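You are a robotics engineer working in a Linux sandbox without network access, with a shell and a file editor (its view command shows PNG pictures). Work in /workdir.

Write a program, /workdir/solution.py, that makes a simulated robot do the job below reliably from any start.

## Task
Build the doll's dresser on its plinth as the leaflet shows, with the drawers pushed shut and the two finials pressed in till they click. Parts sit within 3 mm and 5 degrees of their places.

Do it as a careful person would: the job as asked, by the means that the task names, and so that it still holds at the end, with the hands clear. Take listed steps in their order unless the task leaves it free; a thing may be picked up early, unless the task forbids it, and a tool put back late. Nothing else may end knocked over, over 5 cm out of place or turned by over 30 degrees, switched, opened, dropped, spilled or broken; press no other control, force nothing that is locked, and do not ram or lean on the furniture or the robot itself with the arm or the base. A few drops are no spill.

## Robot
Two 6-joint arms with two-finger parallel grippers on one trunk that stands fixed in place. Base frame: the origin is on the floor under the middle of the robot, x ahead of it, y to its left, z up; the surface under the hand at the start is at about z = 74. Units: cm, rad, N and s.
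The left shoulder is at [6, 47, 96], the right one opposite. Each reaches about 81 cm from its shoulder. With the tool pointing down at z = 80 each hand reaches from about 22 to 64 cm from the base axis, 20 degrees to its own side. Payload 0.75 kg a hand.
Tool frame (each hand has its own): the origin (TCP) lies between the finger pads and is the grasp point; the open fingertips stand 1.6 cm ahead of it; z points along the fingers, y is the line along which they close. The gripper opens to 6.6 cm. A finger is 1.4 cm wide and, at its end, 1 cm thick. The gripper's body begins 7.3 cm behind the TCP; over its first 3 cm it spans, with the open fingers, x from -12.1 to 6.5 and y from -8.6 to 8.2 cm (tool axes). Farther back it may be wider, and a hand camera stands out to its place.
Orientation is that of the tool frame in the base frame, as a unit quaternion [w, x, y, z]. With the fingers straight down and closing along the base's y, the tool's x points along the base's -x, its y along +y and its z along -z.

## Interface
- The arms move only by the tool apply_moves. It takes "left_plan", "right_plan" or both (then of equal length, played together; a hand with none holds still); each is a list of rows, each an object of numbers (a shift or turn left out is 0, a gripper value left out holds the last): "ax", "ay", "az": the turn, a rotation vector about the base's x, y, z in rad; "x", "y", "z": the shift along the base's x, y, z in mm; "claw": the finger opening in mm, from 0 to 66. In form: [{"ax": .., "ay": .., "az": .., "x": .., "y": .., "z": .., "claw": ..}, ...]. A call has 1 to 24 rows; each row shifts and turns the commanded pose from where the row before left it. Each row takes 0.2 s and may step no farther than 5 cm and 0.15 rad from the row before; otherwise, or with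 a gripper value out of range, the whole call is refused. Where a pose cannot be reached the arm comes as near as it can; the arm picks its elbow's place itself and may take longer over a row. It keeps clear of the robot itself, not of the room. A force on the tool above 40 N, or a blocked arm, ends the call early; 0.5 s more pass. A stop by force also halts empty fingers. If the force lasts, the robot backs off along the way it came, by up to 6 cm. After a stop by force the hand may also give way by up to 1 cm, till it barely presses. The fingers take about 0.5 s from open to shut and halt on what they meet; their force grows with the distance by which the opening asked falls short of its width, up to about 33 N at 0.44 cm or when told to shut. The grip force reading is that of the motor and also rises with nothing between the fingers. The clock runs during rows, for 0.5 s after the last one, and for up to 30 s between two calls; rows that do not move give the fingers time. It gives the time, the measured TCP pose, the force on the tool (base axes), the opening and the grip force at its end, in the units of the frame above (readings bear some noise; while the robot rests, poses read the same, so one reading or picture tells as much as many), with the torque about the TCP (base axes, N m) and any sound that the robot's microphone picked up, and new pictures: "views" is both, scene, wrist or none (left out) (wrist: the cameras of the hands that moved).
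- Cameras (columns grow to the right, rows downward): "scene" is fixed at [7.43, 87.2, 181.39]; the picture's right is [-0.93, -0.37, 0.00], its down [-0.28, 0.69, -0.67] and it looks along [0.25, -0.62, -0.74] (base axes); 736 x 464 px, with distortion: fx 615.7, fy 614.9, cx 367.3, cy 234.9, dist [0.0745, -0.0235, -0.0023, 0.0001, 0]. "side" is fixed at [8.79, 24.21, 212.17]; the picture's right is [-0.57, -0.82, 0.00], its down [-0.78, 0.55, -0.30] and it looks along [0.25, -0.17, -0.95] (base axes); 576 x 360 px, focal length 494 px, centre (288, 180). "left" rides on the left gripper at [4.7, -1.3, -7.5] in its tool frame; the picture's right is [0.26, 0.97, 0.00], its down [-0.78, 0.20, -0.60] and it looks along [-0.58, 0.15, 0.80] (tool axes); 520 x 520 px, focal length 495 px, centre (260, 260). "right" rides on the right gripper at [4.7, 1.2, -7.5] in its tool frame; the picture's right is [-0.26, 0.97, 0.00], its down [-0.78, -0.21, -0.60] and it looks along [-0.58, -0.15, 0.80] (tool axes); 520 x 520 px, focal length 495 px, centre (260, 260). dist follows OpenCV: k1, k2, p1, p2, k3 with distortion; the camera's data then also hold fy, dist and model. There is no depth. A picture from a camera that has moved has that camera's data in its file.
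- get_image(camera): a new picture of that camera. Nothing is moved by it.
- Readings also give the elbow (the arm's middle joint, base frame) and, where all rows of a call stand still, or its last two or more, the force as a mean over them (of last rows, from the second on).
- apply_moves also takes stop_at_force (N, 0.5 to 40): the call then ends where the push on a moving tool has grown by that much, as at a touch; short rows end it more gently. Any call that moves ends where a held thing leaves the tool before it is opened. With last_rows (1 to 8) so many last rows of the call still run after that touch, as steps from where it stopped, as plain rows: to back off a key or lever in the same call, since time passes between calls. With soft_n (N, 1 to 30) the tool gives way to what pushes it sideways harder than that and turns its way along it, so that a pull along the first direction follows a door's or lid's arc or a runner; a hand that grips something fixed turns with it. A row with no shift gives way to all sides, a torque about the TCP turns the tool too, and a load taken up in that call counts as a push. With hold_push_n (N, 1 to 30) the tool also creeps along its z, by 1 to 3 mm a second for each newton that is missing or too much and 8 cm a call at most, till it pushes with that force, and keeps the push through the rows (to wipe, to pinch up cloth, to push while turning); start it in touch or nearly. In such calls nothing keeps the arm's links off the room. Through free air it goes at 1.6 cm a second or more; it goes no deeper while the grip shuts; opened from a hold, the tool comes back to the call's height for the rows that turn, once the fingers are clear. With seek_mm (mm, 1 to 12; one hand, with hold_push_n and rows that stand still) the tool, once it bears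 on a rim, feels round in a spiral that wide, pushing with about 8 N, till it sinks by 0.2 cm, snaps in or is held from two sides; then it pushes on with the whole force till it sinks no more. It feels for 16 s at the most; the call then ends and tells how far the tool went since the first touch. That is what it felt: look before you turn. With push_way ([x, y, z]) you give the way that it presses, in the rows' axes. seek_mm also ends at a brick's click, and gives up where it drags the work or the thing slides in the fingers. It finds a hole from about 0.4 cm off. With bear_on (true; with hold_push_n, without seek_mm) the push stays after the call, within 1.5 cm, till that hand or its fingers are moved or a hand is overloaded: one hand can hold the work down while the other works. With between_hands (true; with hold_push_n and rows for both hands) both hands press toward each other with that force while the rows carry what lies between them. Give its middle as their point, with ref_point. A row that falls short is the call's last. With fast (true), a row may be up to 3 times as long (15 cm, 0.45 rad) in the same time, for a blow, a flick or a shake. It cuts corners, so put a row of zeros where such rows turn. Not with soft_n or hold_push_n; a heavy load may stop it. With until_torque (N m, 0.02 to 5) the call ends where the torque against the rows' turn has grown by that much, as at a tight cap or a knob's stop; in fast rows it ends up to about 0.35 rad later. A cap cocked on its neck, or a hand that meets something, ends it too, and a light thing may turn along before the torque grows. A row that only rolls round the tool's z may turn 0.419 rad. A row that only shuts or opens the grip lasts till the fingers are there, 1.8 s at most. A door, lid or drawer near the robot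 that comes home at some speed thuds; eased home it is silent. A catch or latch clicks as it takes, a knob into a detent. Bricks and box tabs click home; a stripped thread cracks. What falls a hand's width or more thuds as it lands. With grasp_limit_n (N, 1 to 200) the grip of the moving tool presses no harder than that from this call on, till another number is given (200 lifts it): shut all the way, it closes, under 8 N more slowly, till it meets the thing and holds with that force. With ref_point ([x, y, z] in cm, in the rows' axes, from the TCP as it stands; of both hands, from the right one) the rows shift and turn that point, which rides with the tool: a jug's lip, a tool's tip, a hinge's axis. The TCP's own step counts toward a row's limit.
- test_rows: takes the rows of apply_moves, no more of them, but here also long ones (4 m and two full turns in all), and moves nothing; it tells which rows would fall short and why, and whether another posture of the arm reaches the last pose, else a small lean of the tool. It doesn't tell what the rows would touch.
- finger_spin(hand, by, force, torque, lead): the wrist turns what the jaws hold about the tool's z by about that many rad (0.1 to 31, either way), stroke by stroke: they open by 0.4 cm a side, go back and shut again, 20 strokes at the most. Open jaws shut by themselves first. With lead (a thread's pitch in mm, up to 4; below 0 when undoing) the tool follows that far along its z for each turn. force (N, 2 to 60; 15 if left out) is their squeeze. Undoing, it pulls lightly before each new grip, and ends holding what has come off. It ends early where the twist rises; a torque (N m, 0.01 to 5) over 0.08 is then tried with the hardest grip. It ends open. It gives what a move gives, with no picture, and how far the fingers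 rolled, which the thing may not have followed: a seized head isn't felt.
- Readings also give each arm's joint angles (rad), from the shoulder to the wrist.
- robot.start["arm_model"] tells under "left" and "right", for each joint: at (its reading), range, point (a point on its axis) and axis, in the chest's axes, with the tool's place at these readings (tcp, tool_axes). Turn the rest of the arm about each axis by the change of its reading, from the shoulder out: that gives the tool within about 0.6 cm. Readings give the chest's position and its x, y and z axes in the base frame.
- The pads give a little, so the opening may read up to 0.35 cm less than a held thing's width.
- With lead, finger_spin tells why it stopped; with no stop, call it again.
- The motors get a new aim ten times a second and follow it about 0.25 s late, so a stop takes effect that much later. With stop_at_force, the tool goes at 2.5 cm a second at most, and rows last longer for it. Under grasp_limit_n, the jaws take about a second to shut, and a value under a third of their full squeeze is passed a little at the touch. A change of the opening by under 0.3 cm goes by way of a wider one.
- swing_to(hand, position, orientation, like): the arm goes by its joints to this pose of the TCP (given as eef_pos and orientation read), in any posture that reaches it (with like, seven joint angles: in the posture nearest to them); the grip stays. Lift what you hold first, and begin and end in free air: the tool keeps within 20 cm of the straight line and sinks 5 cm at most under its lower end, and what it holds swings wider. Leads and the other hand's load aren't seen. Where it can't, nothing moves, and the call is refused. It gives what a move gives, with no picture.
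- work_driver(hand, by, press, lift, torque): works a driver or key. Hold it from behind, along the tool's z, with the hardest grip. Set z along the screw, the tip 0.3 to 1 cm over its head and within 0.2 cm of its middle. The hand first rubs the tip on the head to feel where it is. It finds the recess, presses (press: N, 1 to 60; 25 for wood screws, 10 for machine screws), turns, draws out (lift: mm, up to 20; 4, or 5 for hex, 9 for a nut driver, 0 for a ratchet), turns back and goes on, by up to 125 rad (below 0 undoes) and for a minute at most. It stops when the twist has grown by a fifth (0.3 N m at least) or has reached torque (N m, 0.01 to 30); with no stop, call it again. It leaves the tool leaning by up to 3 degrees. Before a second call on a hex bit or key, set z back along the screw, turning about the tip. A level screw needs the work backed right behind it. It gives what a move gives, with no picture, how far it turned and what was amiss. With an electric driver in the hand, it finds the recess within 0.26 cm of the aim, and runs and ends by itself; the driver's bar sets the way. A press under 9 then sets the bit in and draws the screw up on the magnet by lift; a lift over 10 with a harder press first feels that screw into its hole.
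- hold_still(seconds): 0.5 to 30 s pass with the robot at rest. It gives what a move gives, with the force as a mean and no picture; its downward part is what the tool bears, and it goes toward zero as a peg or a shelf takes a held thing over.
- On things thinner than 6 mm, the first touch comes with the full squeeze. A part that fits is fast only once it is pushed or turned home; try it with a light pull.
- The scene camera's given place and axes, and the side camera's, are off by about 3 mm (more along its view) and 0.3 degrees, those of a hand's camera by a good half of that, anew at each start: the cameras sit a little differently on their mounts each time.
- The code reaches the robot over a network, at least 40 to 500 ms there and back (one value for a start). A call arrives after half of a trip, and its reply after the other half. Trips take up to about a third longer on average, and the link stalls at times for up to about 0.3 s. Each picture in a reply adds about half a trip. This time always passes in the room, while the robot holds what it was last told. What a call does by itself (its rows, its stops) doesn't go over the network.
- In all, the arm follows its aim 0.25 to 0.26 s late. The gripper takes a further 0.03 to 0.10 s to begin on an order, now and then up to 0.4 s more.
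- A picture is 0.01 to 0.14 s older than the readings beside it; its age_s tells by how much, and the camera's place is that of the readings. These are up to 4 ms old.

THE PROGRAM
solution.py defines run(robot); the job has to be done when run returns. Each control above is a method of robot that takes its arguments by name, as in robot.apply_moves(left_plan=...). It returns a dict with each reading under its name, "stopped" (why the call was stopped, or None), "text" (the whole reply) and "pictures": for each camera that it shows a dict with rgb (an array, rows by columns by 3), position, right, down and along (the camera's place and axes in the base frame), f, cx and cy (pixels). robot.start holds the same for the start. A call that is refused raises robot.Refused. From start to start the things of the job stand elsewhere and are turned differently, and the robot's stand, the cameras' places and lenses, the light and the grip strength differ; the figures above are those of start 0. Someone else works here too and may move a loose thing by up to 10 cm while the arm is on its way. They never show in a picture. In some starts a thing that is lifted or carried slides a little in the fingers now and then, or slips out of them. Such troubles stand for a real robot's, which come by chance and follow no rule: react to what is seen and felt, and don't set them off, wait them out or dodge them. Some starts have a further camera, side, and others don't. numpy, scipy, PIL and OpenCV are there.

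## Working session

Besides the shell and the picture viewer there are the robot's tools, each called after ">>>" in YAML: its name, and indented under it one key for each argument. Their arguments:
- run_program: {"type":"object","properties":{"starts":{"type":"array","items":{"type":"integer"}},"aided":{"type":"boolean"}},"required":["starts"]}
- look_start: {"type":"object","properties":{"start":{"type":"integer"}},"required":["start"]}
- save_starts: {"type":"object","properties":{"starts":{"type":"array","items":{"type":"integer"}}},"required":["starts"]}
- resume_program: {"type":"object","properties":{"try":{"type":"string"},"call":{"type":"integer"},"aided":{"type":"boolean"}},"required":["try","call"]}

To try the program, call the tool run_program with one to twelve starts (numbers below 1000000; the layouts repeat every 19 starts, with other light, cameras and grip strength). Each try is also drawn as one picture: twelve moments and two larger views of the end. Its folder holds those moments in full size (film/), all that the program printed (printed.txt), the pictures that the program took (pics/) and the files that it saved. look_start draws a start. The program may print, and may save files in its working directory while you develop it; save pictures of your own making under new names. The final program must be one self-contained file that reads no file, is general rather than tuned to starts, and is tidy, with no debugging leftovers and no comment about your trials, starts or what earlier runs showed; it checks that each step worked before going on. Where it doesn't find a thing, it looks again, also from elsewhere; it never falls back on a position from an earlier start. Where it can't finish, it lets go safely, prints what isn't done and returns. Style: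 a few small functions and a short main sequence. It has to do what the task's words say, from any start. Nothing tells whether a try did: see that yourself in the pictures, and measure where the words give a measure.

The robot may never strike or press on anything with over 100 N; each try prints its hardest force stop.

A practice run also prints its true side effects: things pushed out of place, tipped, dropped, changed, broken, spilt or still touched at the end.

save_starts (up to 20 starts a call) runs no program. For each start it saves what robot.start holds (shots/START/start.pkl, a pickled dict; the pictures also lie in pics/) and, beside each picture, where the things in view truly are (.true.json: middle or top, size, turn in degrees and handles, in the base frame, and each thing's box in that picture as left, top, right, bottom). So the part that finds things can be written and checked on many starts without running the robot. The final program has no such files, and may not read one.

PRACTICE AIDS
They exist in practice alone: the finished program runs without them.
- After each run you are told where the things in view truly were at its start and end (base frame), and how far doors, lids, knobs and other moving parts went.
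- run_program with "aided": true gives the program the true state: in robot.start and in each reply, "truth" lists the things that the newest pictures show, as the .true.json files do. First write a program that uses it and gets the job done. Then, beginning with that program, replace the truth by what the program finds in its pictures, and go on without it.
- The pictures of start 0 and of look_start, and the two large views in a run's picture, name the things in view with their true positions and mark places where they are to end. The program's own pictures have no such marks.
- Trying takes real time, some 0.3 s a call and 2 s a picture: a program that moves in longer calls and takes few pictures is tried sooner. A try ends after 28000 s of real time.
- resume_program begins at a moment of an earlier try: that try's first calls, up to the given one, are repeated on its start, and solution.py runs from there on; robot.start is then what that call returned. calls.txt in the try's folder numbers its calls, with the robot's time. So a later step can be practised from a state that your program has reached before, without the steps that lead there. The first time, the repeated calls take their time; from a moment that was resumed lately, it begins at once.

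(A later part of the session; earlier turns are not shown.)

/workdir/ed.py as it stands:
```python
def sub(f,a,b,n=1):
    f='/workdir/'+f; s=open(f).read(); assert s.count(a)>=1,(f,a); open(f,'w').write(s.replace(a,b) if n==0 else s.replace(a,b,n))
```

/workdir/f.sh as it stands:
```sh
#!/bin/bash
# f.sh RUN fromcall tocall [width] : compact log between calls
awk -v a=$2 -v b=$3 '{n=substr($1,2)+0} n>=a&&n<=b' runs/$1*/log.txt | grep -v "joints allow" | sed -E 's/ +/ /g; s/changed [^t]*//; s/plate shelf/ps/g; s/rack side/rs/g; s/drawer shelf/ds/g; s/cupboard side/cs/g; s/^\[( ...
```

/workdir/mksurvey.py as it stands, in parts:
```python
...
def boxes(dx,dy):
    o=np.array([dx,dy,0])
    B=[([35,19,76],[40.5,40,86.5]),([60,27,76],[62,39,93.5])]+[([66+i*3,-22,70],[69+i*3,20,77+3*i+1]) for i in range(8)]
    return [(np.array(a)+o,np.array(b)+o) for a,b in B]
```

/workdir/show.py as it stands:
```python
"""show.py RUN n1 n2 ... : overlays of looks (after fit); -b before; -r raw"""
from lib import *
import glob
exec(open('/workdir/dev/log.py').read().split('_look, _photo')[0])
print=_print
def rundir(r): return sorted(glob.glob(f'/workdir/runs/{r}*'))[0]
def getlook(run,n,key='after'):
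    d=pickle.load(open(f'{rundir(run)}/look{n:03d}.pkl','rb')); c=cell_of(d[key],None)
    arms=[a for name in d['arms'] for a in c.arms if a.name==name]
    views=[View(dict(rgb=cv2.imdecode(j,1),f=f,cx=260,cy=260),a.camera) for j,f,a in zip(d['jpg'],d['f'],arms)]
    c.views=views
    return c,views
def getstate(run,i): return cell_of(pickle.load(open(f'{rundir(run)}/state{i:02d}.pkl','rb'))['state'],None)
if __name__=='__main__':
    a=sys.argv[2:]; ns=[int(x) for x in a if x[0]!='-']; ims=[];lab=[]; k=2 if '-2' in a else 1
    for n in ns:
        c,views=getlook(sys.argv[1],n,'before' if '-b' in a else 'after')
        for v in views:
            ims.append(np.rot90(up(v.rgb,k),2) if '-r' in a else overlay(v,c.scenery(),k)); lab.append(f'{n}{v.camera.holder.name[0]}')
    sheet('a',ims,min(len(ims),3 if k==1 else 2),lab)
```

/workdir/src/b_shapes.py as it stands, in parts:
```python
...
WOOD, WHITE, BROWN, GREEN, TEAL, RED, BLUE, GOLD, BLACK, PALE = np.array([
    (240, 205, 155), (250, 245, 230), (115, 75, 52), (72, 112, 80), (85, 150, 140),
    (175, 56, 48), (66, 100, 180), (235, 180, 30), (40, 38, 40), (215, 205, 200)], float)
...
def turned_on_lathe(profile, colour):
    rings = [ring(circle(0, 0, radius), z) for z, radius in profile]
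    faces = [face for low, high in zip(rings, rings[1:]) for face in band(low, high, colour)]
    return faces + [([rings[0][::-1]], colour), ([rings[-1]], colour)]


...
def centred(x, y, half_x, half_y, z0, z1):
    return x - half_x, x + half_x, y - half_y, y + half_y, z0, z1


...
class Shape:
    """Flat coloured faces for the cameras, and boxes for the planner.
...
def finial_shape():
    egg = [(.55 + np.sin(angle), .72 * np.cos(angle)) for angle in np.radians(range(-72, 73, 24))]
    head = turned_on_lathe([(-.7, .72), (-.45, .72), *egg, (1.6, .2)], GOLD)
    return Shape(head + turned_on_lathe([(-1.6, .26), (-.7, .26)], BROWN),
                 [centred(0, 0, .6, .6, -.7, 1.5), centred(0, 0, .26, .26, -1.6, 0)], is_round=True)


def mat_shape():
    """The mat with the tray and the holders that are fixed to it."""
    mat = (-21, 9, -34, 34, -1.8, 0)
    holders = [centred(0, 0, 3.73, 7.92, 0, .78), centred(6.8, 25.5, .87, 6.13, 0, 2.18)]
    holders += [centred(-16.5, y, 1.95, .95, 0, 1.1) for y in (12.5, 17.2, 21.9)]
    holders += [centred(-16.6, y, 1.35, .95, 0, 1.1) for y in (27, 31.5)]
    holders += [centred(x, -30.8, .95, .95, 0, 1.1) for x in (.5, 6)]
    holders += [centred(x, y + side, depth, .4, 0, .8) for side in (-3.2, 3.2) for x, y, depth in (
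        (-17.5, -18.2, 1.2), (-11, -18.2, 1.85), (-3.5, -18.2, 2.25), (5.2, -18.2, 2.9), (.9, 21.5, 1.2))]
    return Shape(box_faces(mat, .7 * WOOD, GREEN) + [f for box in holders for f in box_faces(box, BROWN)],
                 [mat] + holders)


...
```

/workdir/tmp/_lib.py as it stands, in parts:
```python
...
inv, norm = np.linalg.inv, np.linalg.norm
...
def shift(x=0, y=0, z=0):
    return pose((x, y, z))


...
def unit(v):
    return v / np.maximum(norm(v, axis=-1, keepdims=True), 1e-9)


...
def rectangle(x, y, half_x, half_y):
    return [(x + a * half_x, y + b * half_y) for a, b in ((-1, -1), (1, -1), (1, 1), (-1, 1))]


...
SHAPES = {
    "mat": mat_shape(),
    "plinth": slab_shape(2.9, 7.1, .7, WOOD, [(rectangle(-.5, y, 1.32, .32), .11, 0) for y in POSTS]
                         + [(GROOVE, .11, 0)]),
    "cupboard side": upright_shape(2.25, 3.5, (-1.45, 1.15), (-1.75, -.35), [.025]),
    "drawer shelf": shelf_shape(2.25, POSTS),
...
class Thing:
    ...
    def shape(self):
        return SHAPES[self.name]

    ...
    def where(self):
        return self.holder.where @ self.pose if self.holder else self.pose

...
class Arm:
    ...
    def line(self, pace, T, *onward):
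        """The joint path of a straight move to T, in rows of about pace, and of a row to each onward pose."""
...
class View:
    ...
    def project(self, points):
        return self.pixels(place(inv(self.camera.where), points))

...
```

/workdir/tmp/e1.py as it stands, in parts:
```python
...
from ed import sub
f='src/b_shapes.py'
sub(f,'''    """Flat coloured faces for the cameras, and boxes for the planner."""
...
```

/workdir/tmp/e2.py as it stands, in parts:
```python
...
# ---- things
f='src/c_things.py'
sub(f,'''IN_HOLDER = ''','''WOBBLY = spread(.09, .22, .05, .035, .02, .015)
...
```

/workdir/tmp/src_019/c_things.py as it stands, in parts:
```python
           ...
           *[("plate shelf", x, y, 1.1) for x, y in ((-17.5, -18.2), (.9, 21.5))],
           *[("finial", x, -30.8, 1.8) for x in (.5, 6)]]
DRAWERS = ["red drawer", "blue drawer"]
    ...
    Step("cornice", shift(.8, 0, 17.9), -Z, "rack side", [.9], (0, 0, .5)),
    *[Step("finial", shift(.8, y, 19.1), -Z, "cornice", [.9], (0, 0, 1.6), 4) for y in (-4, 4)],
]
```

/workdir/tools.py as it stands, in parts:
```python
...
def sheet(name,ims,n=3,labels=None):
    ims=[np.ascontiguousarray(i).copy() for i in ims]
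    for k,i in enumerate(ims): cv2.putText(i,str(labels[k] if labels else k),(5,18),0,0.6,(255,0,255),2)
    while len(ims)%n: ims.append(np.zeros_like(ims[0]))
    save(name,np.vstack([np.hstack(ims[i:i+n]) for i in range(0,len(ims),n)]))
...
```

View /workdir/tmp/a.png

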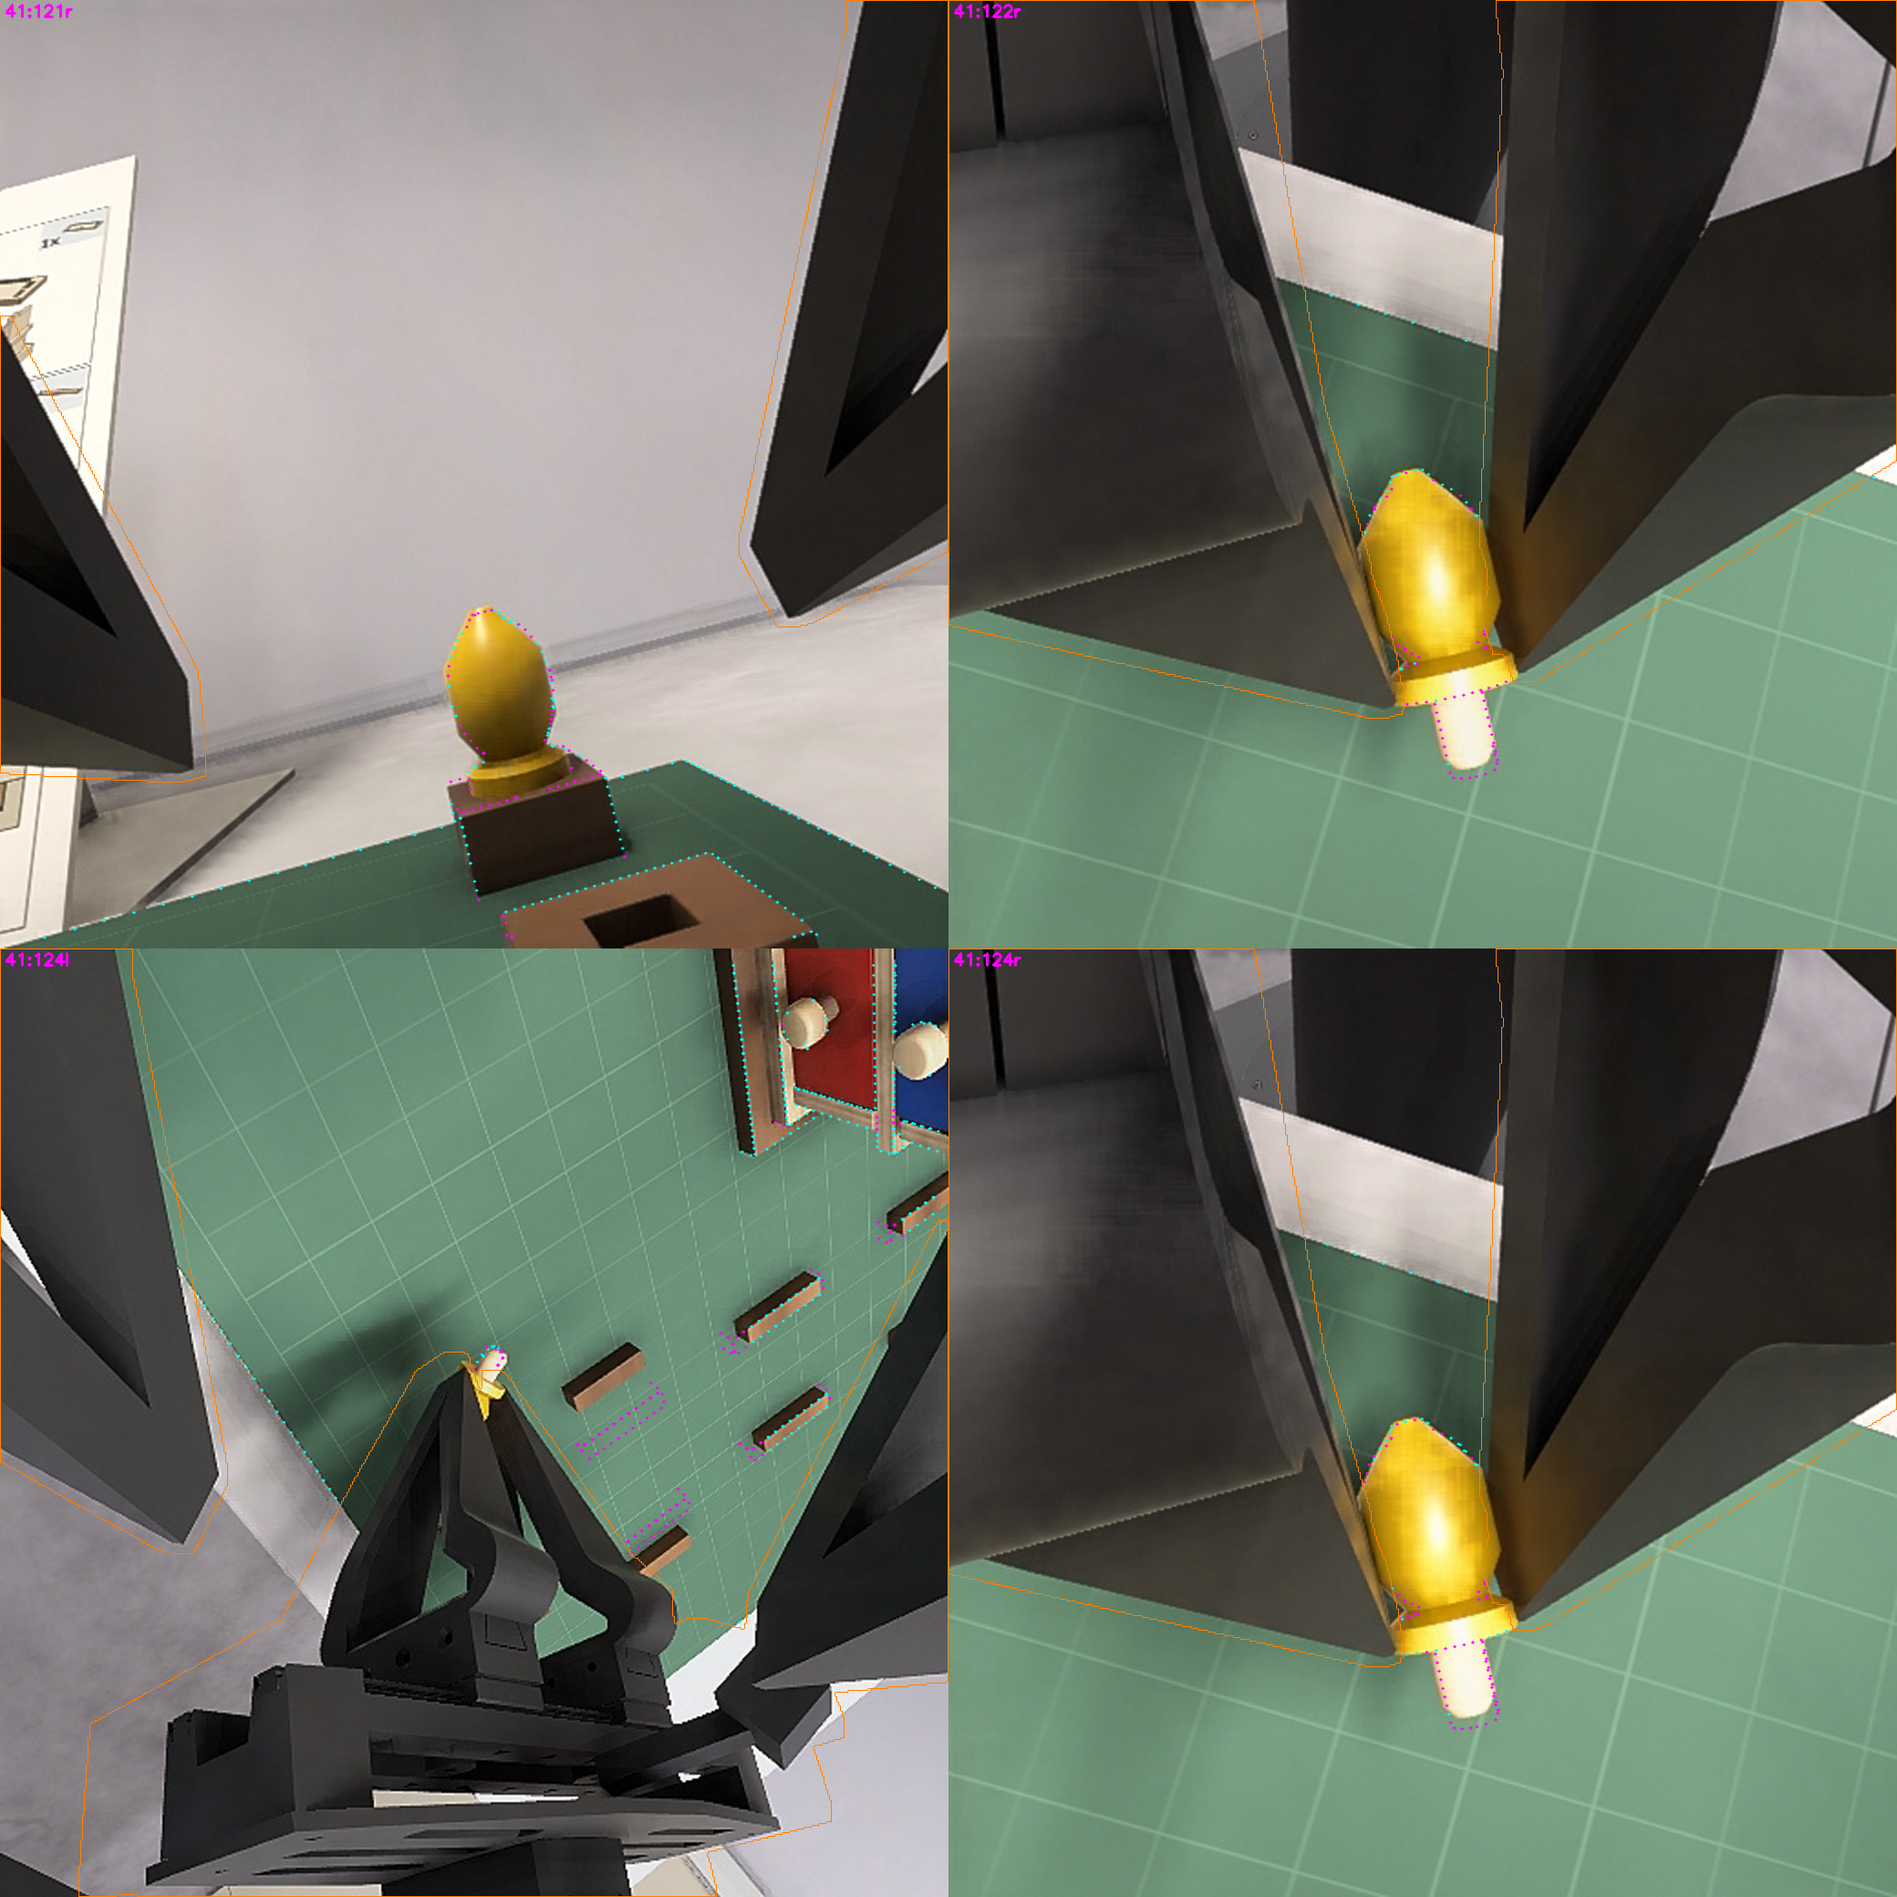

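```bash
cd /workdir && cat > tmp/t76.py <<'E'
import sys; sys.path.insert(0,'/workdir')
from show import *
ims=[]
for run,n,w in (('019_start41',121,0),('019_start41',122,0),('019_start53',115,0)):
    c,views=getlook(run,n); v=views[w]; C=v.camera.where
    p=min([p for p in c.parts if p.name=='finial'],key=lambda p:norm(p.where[:3,3]-C[:3,3])); T=p.where
    ax=T[:3,2]; d=T[:3,3]-C[:3,3]; side=unit(np.cross(ax,d)); print(norm(d),np.degrees(np.arccos(unit(d)@ax)))
    g=np.mgrid[2:-2:-.005,-1.2:1.2:.005]; P=T[:3,3]+g[0][...,None]*ax+g[1][...,None]*side
    im=cv2.remap(v.rgb,np.float32(v.project(P.reshape(-1,3)).reshape(*g.shape[1:],2)),None,cv2.INTER_CUBIC)
    for z in np.arange(-1.8,1.9,.2):
        y=int((2-z)/.005); cv2.line(im,(0,y),(480,y),(0,0,255),1) if round(z*5)%5==0 else im[y,::6].__setitem__(slice(None),(0,0,255)); cv2.putText(im,f'{z:.1f}',(2,y-2),0,.4,(255,0,0))
    for r in np.arange(-1,1.1,.2): im[::6,int((r+1.2)/.005)]=(0,0,255)
    ims.append(im)
c,views=getlook('019_start53',118); 
sheet('a',ims,3,['a','b','c'])
import glob
best=[]
for n in (126,127,128,129,133,134):
    c,views=getlook('019_start41',n); v=views[0]
    g=np.mgrid[10:-22:-.04,-10:-27:-.04]; P=np.stack([g[0],g[1],.8+0*g[0]],-1)
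    im=cv2.remap(v.rgb,np.float32(v.project(P.reshape(-1,3)).reshape(*g.shape[1:],2)),None,cv2.INTER_CUBIC)
    for b in SHAPES['mat'].boxes[1:]:
        cv2.rectangle(im,(int((-10-b[1,1])/.04),int((10-b[0,1])/.04)),(int((-10-b[1,0])/.04),int((10-b[0,0])/.04)),(255,0,255),1)
    best.append(im)
sheet('b',best[1:5],4,list('abcd'))
E
python3 tmp/t76.py
```

```text
12.77413570629382 99.69943627359696
9.730265933943095 94.51028054663584
12.52489215594735 105.19616526963456
```

View /workdir/tmp/a.png

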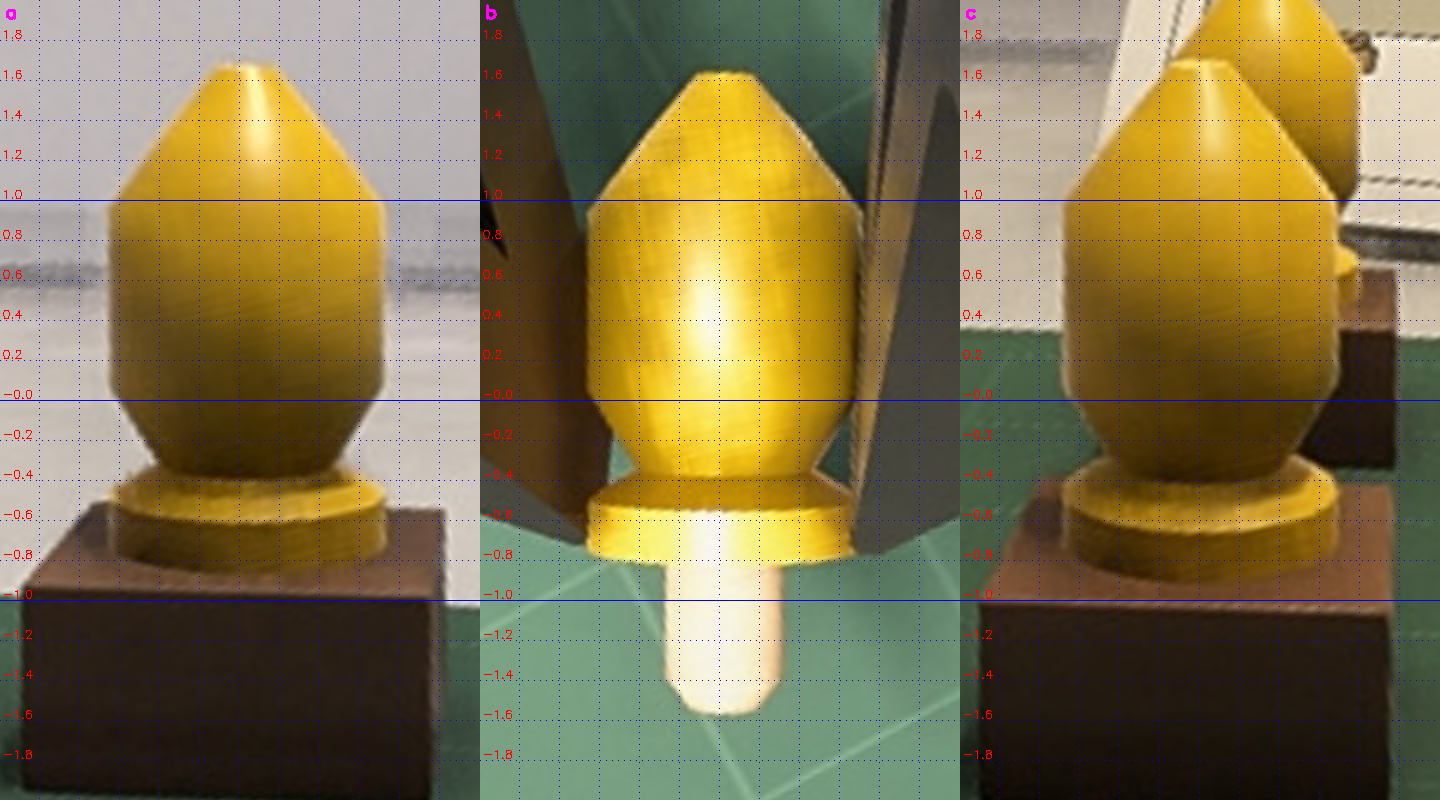

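View /workdir/tmp/b.png

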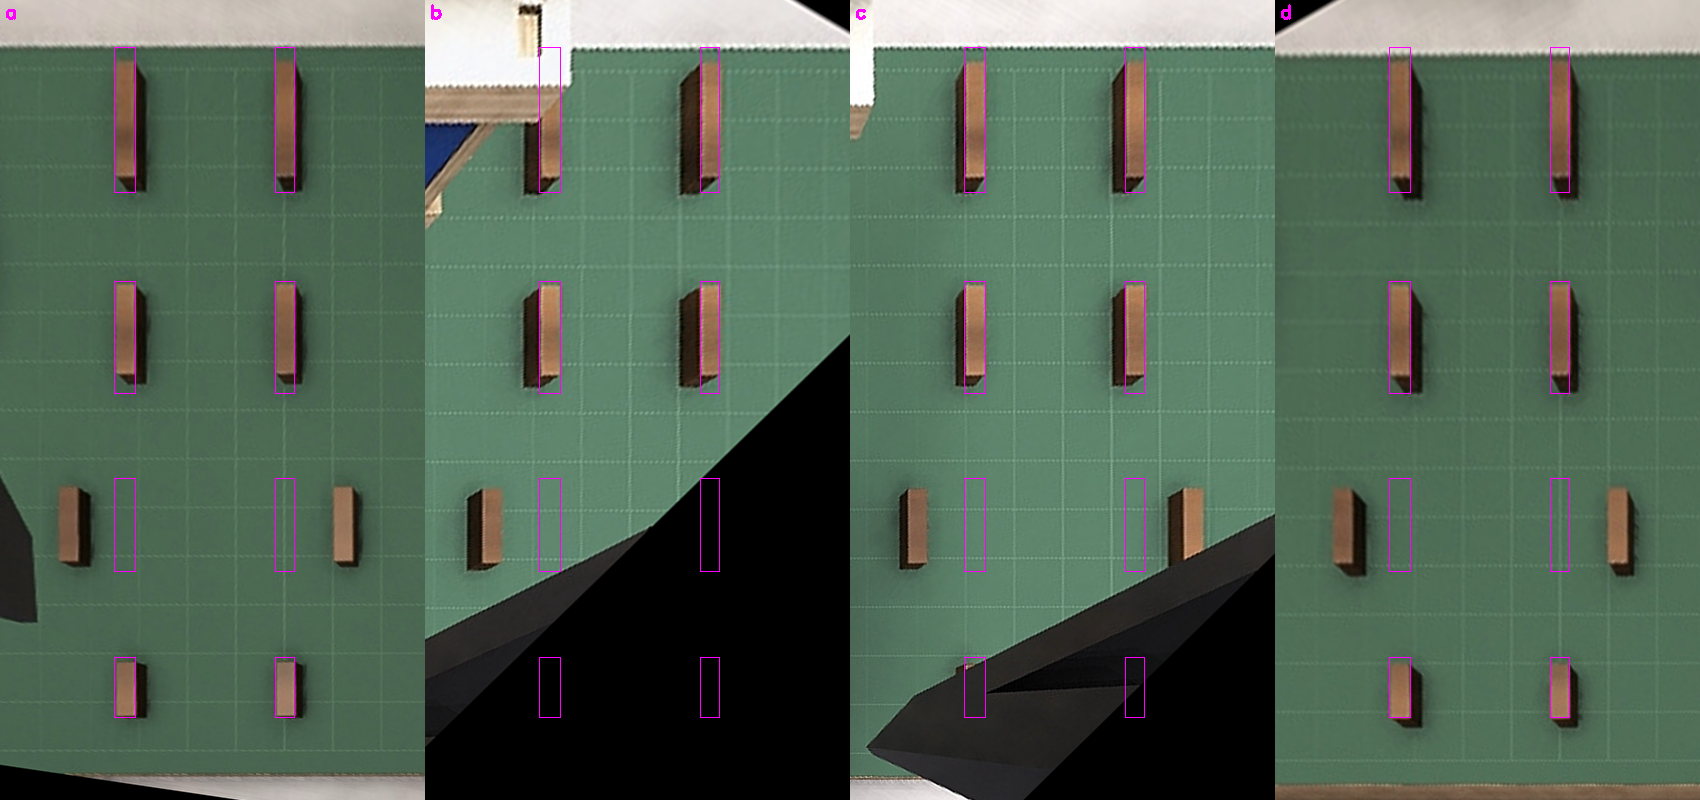

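```bash
cd /workdir && python3 - <<'E'
from ed import sub
sub('src/b_shapes.py','''    egg = [(.55 + np.sin(angle), .72 * np.cos(angle)) for angle in np.radians(range(-72, 73, 24))]
    head = turned_on_lathe([(-.7, .72), (-.45, .72), *egg, (1.6, .2)], GOLD)
    return Shape(head + turned_on_lathe([(-1.6, .26), (-.7, .26)], BROWN),
                 [centred(0, 0, .6, .6, -.7, 1.5), centred(0, 0, .26, .26, -1.6, 0)], is_round=True)''',
'''    head = turned_on_lathe([(-.76, .7), (-.52, .7), (-.37, .44), (.04, .7), (.91, .7), (1.6, .15)], GOLD)
    return Shape(head + turned_on_lathe([(-1.6, .17), (-1.4, .3), (-.76, .3)], WOOD),
                 [centred(0, 0, .6, .6, -.76, 1.5), centred(0, 0, .28, .28, -1.6, 0)], is_round=True)''')
sub('src/b_shapes.py','''    holders += [centred(x, y + side, depth, .4, 0, .8) for side in (-3.2, 3.2) for x, y, depth in (
        (-17.5, -18.2, 1.2), (-11, -18.2, 1.85), (-3.5, -18.2, 2.25), (5.2, -18.2, 2.9), (.9, 21.5, 1.2))]''',
'''    holders += [centred(x, y + side, depth, .4, 0, .8) for x, y, depth, apart in (
        (-17.55, -18.2, 1.05, 3.2), (-11, -18.2, 1.5, 5.45), (-3.2, -18.2, 1.8, 3.2), (5.25, -18.2, 2.35, 3.2),
        (.85, 21.5, 1.05, 3.2)) for side in (-apart, apart)]''')
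sub('src/c_things.py','("finial", x, -30.8, 1.8)','("finial", x, -30.8, 1.84)')
sub('src/c_things.py','shift(.8, y, 19.1), -Z, "cornice", [.9], (0, 0, 1.6), 4) for y in (-4, 4)]','shift(.8, y, 19.16), -Z, "cornice", [.85], (0, 0, 1.6), 4) for y in (4, -4)]')
E
for s in 38 39 40 41 42 44 45 55 56; do echo "-- $s"; grep "PRINT" runs/019_start$s/log.txt | sed -E 's/ [0-9]+s\] PRINT Trying again: the//' | cut -c1-70 | tr '\n' ' '; echo; done
```

```text
-- 38
[269 red drawer has shifted in the fingers. [499 plate shelf is not in its joints. [570 plate shelf is not to be seen in the right hand. [580 plate shelf has shifted in the fingers. [587 plate shelf is not to be seen in the right hand. [596 1593s] PRINT Not done: plate shelf, plate shelf, cornice, finial, 
-- 39
[451 plate shelf has shifted in the fingers. [639 1626s] PRINT The dresser is built. 
-- 40
[232 red drawer has shifted in the fingers. [623 finial has shifted in the fingers. [714 1664s] PRINT The dresser is built. 
-- 41
[181 back panel is not where it was. [338 blue drawer is not to be seen in the left hand. [587 plate shelf is not in its joints. [702 finial is not to be seen in the right hand. [721 finial is not where it was. [752 finial is not to be seen in the right hand. [799 2363s] PRINT The dresser is built. 
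-- 42
[445 plate shelf has shifted in the fingers. [452 plate shelf is not to be seen in the left hand. [459 plate shelf is not to be seen in the left hand. [466 plate shelf is not to be seen in the left hand. [480 1252s] PRINT Not done: plate shelf, plate shelf, cornice, finial, 
-- 44
[112 left arm was held up. [119 left arm was held up. [126 left arm was held up. [249 fingers do not get round the back panel. [257 fingers do not get round the back panel. [269 fingers do not get round the back panel. [282 left arm was held up. [291 682s] PRINT Not done: back panel, red drawer, red drawer, blue dr 
-- 45
[687 1527s] PRINT The dresser is built. 
-- 55
[99 drawer shelf is not to be seen in the right hand. [107 drawer shelf is not to be seen in the right hand. [493 plate shelf is not to be seen in the left hand. [522 plate shelf has shifted in the fingers. [553 plate shelf is not in its joints. [570 plate shelf is not to be seen in the left hand. [584 1391s] PRINT Not done: plate shelf, plate shelf, cornice, finial, 
-- 56
[20 cupboard side has shifted in the fingers. [504 1163s] PRINT Trying again: no free way for the left arm. [616 plate shelf is not in its joints. [649 plate shelf is not to be seen in the right hand. [705 plate shelf cannot be brought to its place as it lies. [705 plate shelf cannot be brought to its place as it lies. [708 plate shelf cannot be brought to its place as it lies. [710 plate shelf cannot be brought to its place as it lies. [714 1749s] PRINT Not done: plate shelf, cornice, finial, finial. 
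```

```bash
cd /workdir && ./f.sh 019_start55 90 112 150 | grep -v " move "| head -20; echo; ./f.sh 019_start56 10 21 150 | grep -v " move "| head -12; echo; ./f.sh 019_start38 262 270 150 | grep -v " move "| head; echo;  ./f.sh 019_start40 617 624 150 | grep -v " move "| head; echo; ./f.sh 019_start41 330 339 150 | grep -v " move "| head; ./f.sh 019_start41 177 182 150 | grep -v " move "| head
```

```text
96 hand_over 
99 look18 r +0.2 -0.7 -1.2|-0.3 +0.2 -0.0 all 300/440
99 ds 64/176 at [-16.57 -5.91 8.67] [-20.6 24.4 20.6] T +0.7 +0.1 -0.7 yaw 25 tilt 32
99 MISHAP in hand_over the ds is not to be seen in the right hand
99 PRINT Trying again: the ds is not to be seen in the right hand.
99 recover 
101 look19 l -0.9 -0.1 +1.0|+0.1 -0.3 -0.5 r -0.1 -0.4 -0.4|-0.0 +0.0 +0.0 all 736/924
101 ds 65/176 at [-16.58 -5.95 8.63] [-20.6 24.5 20.7] T -0.2 +0.5 -0.3 yaw 25 tilt 32
105 look20 l -0.0 +0.4 -1.0|+0.5 -0.2 -0.0 r +0.1 +0.3 +0.5|+0.1 -0.1 -0.0 all 1317/1542
105 ds 216/327 at [-16.7 -6.01 8.51] [-20.9 24.2 21. ] T +0.0 +0.1 -0.1 yaw 25 tilt 32
105 hand_over 
107 look21 r +0.3 +0.1 +0.4|+0.0 +0.1 -0.1 all 179/330 MISSED ds 39/172
107 ds 39/172 at [-14.83 -10.54 10.09] [-18.6 1.5 22.9] T +1.3 -0.6 +0.1 yaw 24 tilt 19
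107 MISHAP in hand_over the ds is not to be seen in the right hand
107 PRINT Trying again: the ds is not to be seen in the right hand.
107 recover 
110 look22 l +0.4 -1.0 +1.3|-0.3 -0.4 -0.0 r +0.4 -0.0 -0.0|-0.0 -0.1 -0.0 all 657/852 MISSED ds 41/171
110 ds 41/171 at [-14.8 -10.63 10.17] [-18.6 1.4 22.9] T +1.0 +0.3 -0.7 yaw 24 tilt 19

12 look4 l +3.7 +1.6 +0.5|-0.1 -0.7 +0.5 all 309/342
12 cs 77/95 at [-16.36 12.47 4.6 ] [ 0.3 -0.1 0. ] T +0.6 +0.3 -0.0 yaw 0 tilt 0
16 fit_in cs to [-0.35 -6.2 4.9 ]
20 look5 l -0.3 -3.1 +0.5|-0.4 -0.4 -0.4 r +0.6 +2.7 +4.9|+0.9 +0.0 +0.8 all 1284/1399
20 cs 112/140 togo 1.70 off -2.3 -3.3 +16.9|-0.4 +6.1 -0.3 T -0.2 -0.7 +0.1 yaw 0 tilt 7
20 MISHAP in fit_in the cs has shifted in the fingers
20 PRINT Trying again: the cs has shifted in the fingers.
20 recover 

264 fit_in red drawer to [-0.95 3.1 2.93]
269 look46 l +1.0 -1.8 +1.4|-0.4 -0.2 +0.4 r +0.1 +0.7 +0.1|+0.3 -0.1 -0.1 all 469/684
269 red drawer 165/341 togo 5.76 off -57.4 -2.6 -3.5|+0.5 +7.9 -0.1 T -2.1 +3.6 -5.8 yaw 0 tilt 11
269 REFOUND red drawer 165/341 -> 232/311 by -3.3 -0.6 +4.6|-0.6 -1.9 -0.6 T +0.1 +3.1 -0.6 yaw 0 tilt 11
269 MISHAP in fit_in the red drawer has shifted in the fingers
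269 PRINT Trying again: the red drawer has shifted in the fingers.
269 recover 

618 look112 l +0.2 -0.3 -0.8|-0.0 +0.0 +0.0 r +0.4 -0.9 -0.2|-0.3 +0.1 +0.2 all 935/1056
618 finial 33/57 togo 2.00 off +2.2 +1.2 +20.3|+0.3 -0.0 +0.1 T -5.2 -269.2 -193.3 yaw 0 tilt 0
618 REFOUND finial 33/57 -> 38/52 by +0.5 +0.2 -1.3|-0.0 -7.0 +0.1 T -4.8 -268.1 -194.2 yaw 0 tilt 0
618 pass_gate 0.9
623 look113 l -0.1 -0.2 -0.3|+0.0 +0.0 -0.0 r -0.3 +0.1 +0.3|-0.2 +0.0 +0.0 all 917/1081
623 finial 19/41 togo 0.46 off -0.2 +0.3 +4.9|-0.5 -0.0 +0.0 T -2.8 -268.3 -177.9 yaw 0 tilt 0
623 REFOUND finial 19/41 -> 30/43 by -0.1 -0.6 +1.2|-0.3 +14.3 +0.1 T -3.4 -268.8 -176.8 yaw 0 tilt 0
623 MISHAP in pass_gate the finial has shifted in the fingers
623 MISHAP in fit_in the finial has shifted in the fingers
623 PRINT Trying again: the finial has shifted in the fingers.

330 look59 l +0.7 +0.1 +1.8|+0.0 -0.2 +0.2 all 349/360
330 blue drawer 174/184 at [-17.06 -3.97 1.53] [ 0. 0.1 60.1] T +0.6 -0.3 -0.3 yaw 60 tilt 0
334 fit_in blue drawer to [-0.95 -3.1 6.75]
338 look60 l -0.7 +0.3 -1.8|-0.1 +0.3 +0.0 r -1.2 +0.3 -1.0|-0.1 +0.3 +0.1 all 545/877 MISSED blue drawer 71/339
338 blue drawer 71/339 togo 6.11 off -59.5 +1.5 -0.6|+0.3 -1.8 +1.0 T -4.0 +0.5 -16.9 yaw 1 tilt 35
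338 MISHAP in fit_in the blue drawer is not to be seen in the left hand
338 PRINT Trying again: the blue drawer is not to be seen in the left hand.
338 recover 
178 look32 l -0.4 +0.1 -0.2|-0.1 +0.1 -0.1 r +0.1 -0.1 -0.6|+0.0 -0.0 +0.0 all 1664/1724
178 worktop 1063/1076 togo 0.01 off -0.4 -0.3 +0.0|-0.1 -0.6 +0.0 T +0.4 +0.3 -0.0 yaw 0 tilt 0
178 === STEP 5 back panel
178 take back panel at [ 6.8 25.5 8.5] left w0.5 at [0. 3.8 3. ] z[ 0. -0.74 -0.67] cam[ 0. -0.7 0.7]
181 look33 l -0.3 -2.6 -2.3|-0.6 +0.4 +0.3 all 261/429
181 back panel 32/76 at [ 6.85 25.44 8.5 ] [ 0. -0.7 -0.8] T -0.5 +0.6 +0.0 yaw 0 tilt 0
181 search ['back panel'] -> []
181 MISHAP in take the back panel is not where it was
181 PRINT Trying again: the back panel is not where it was.
181 recover 
```

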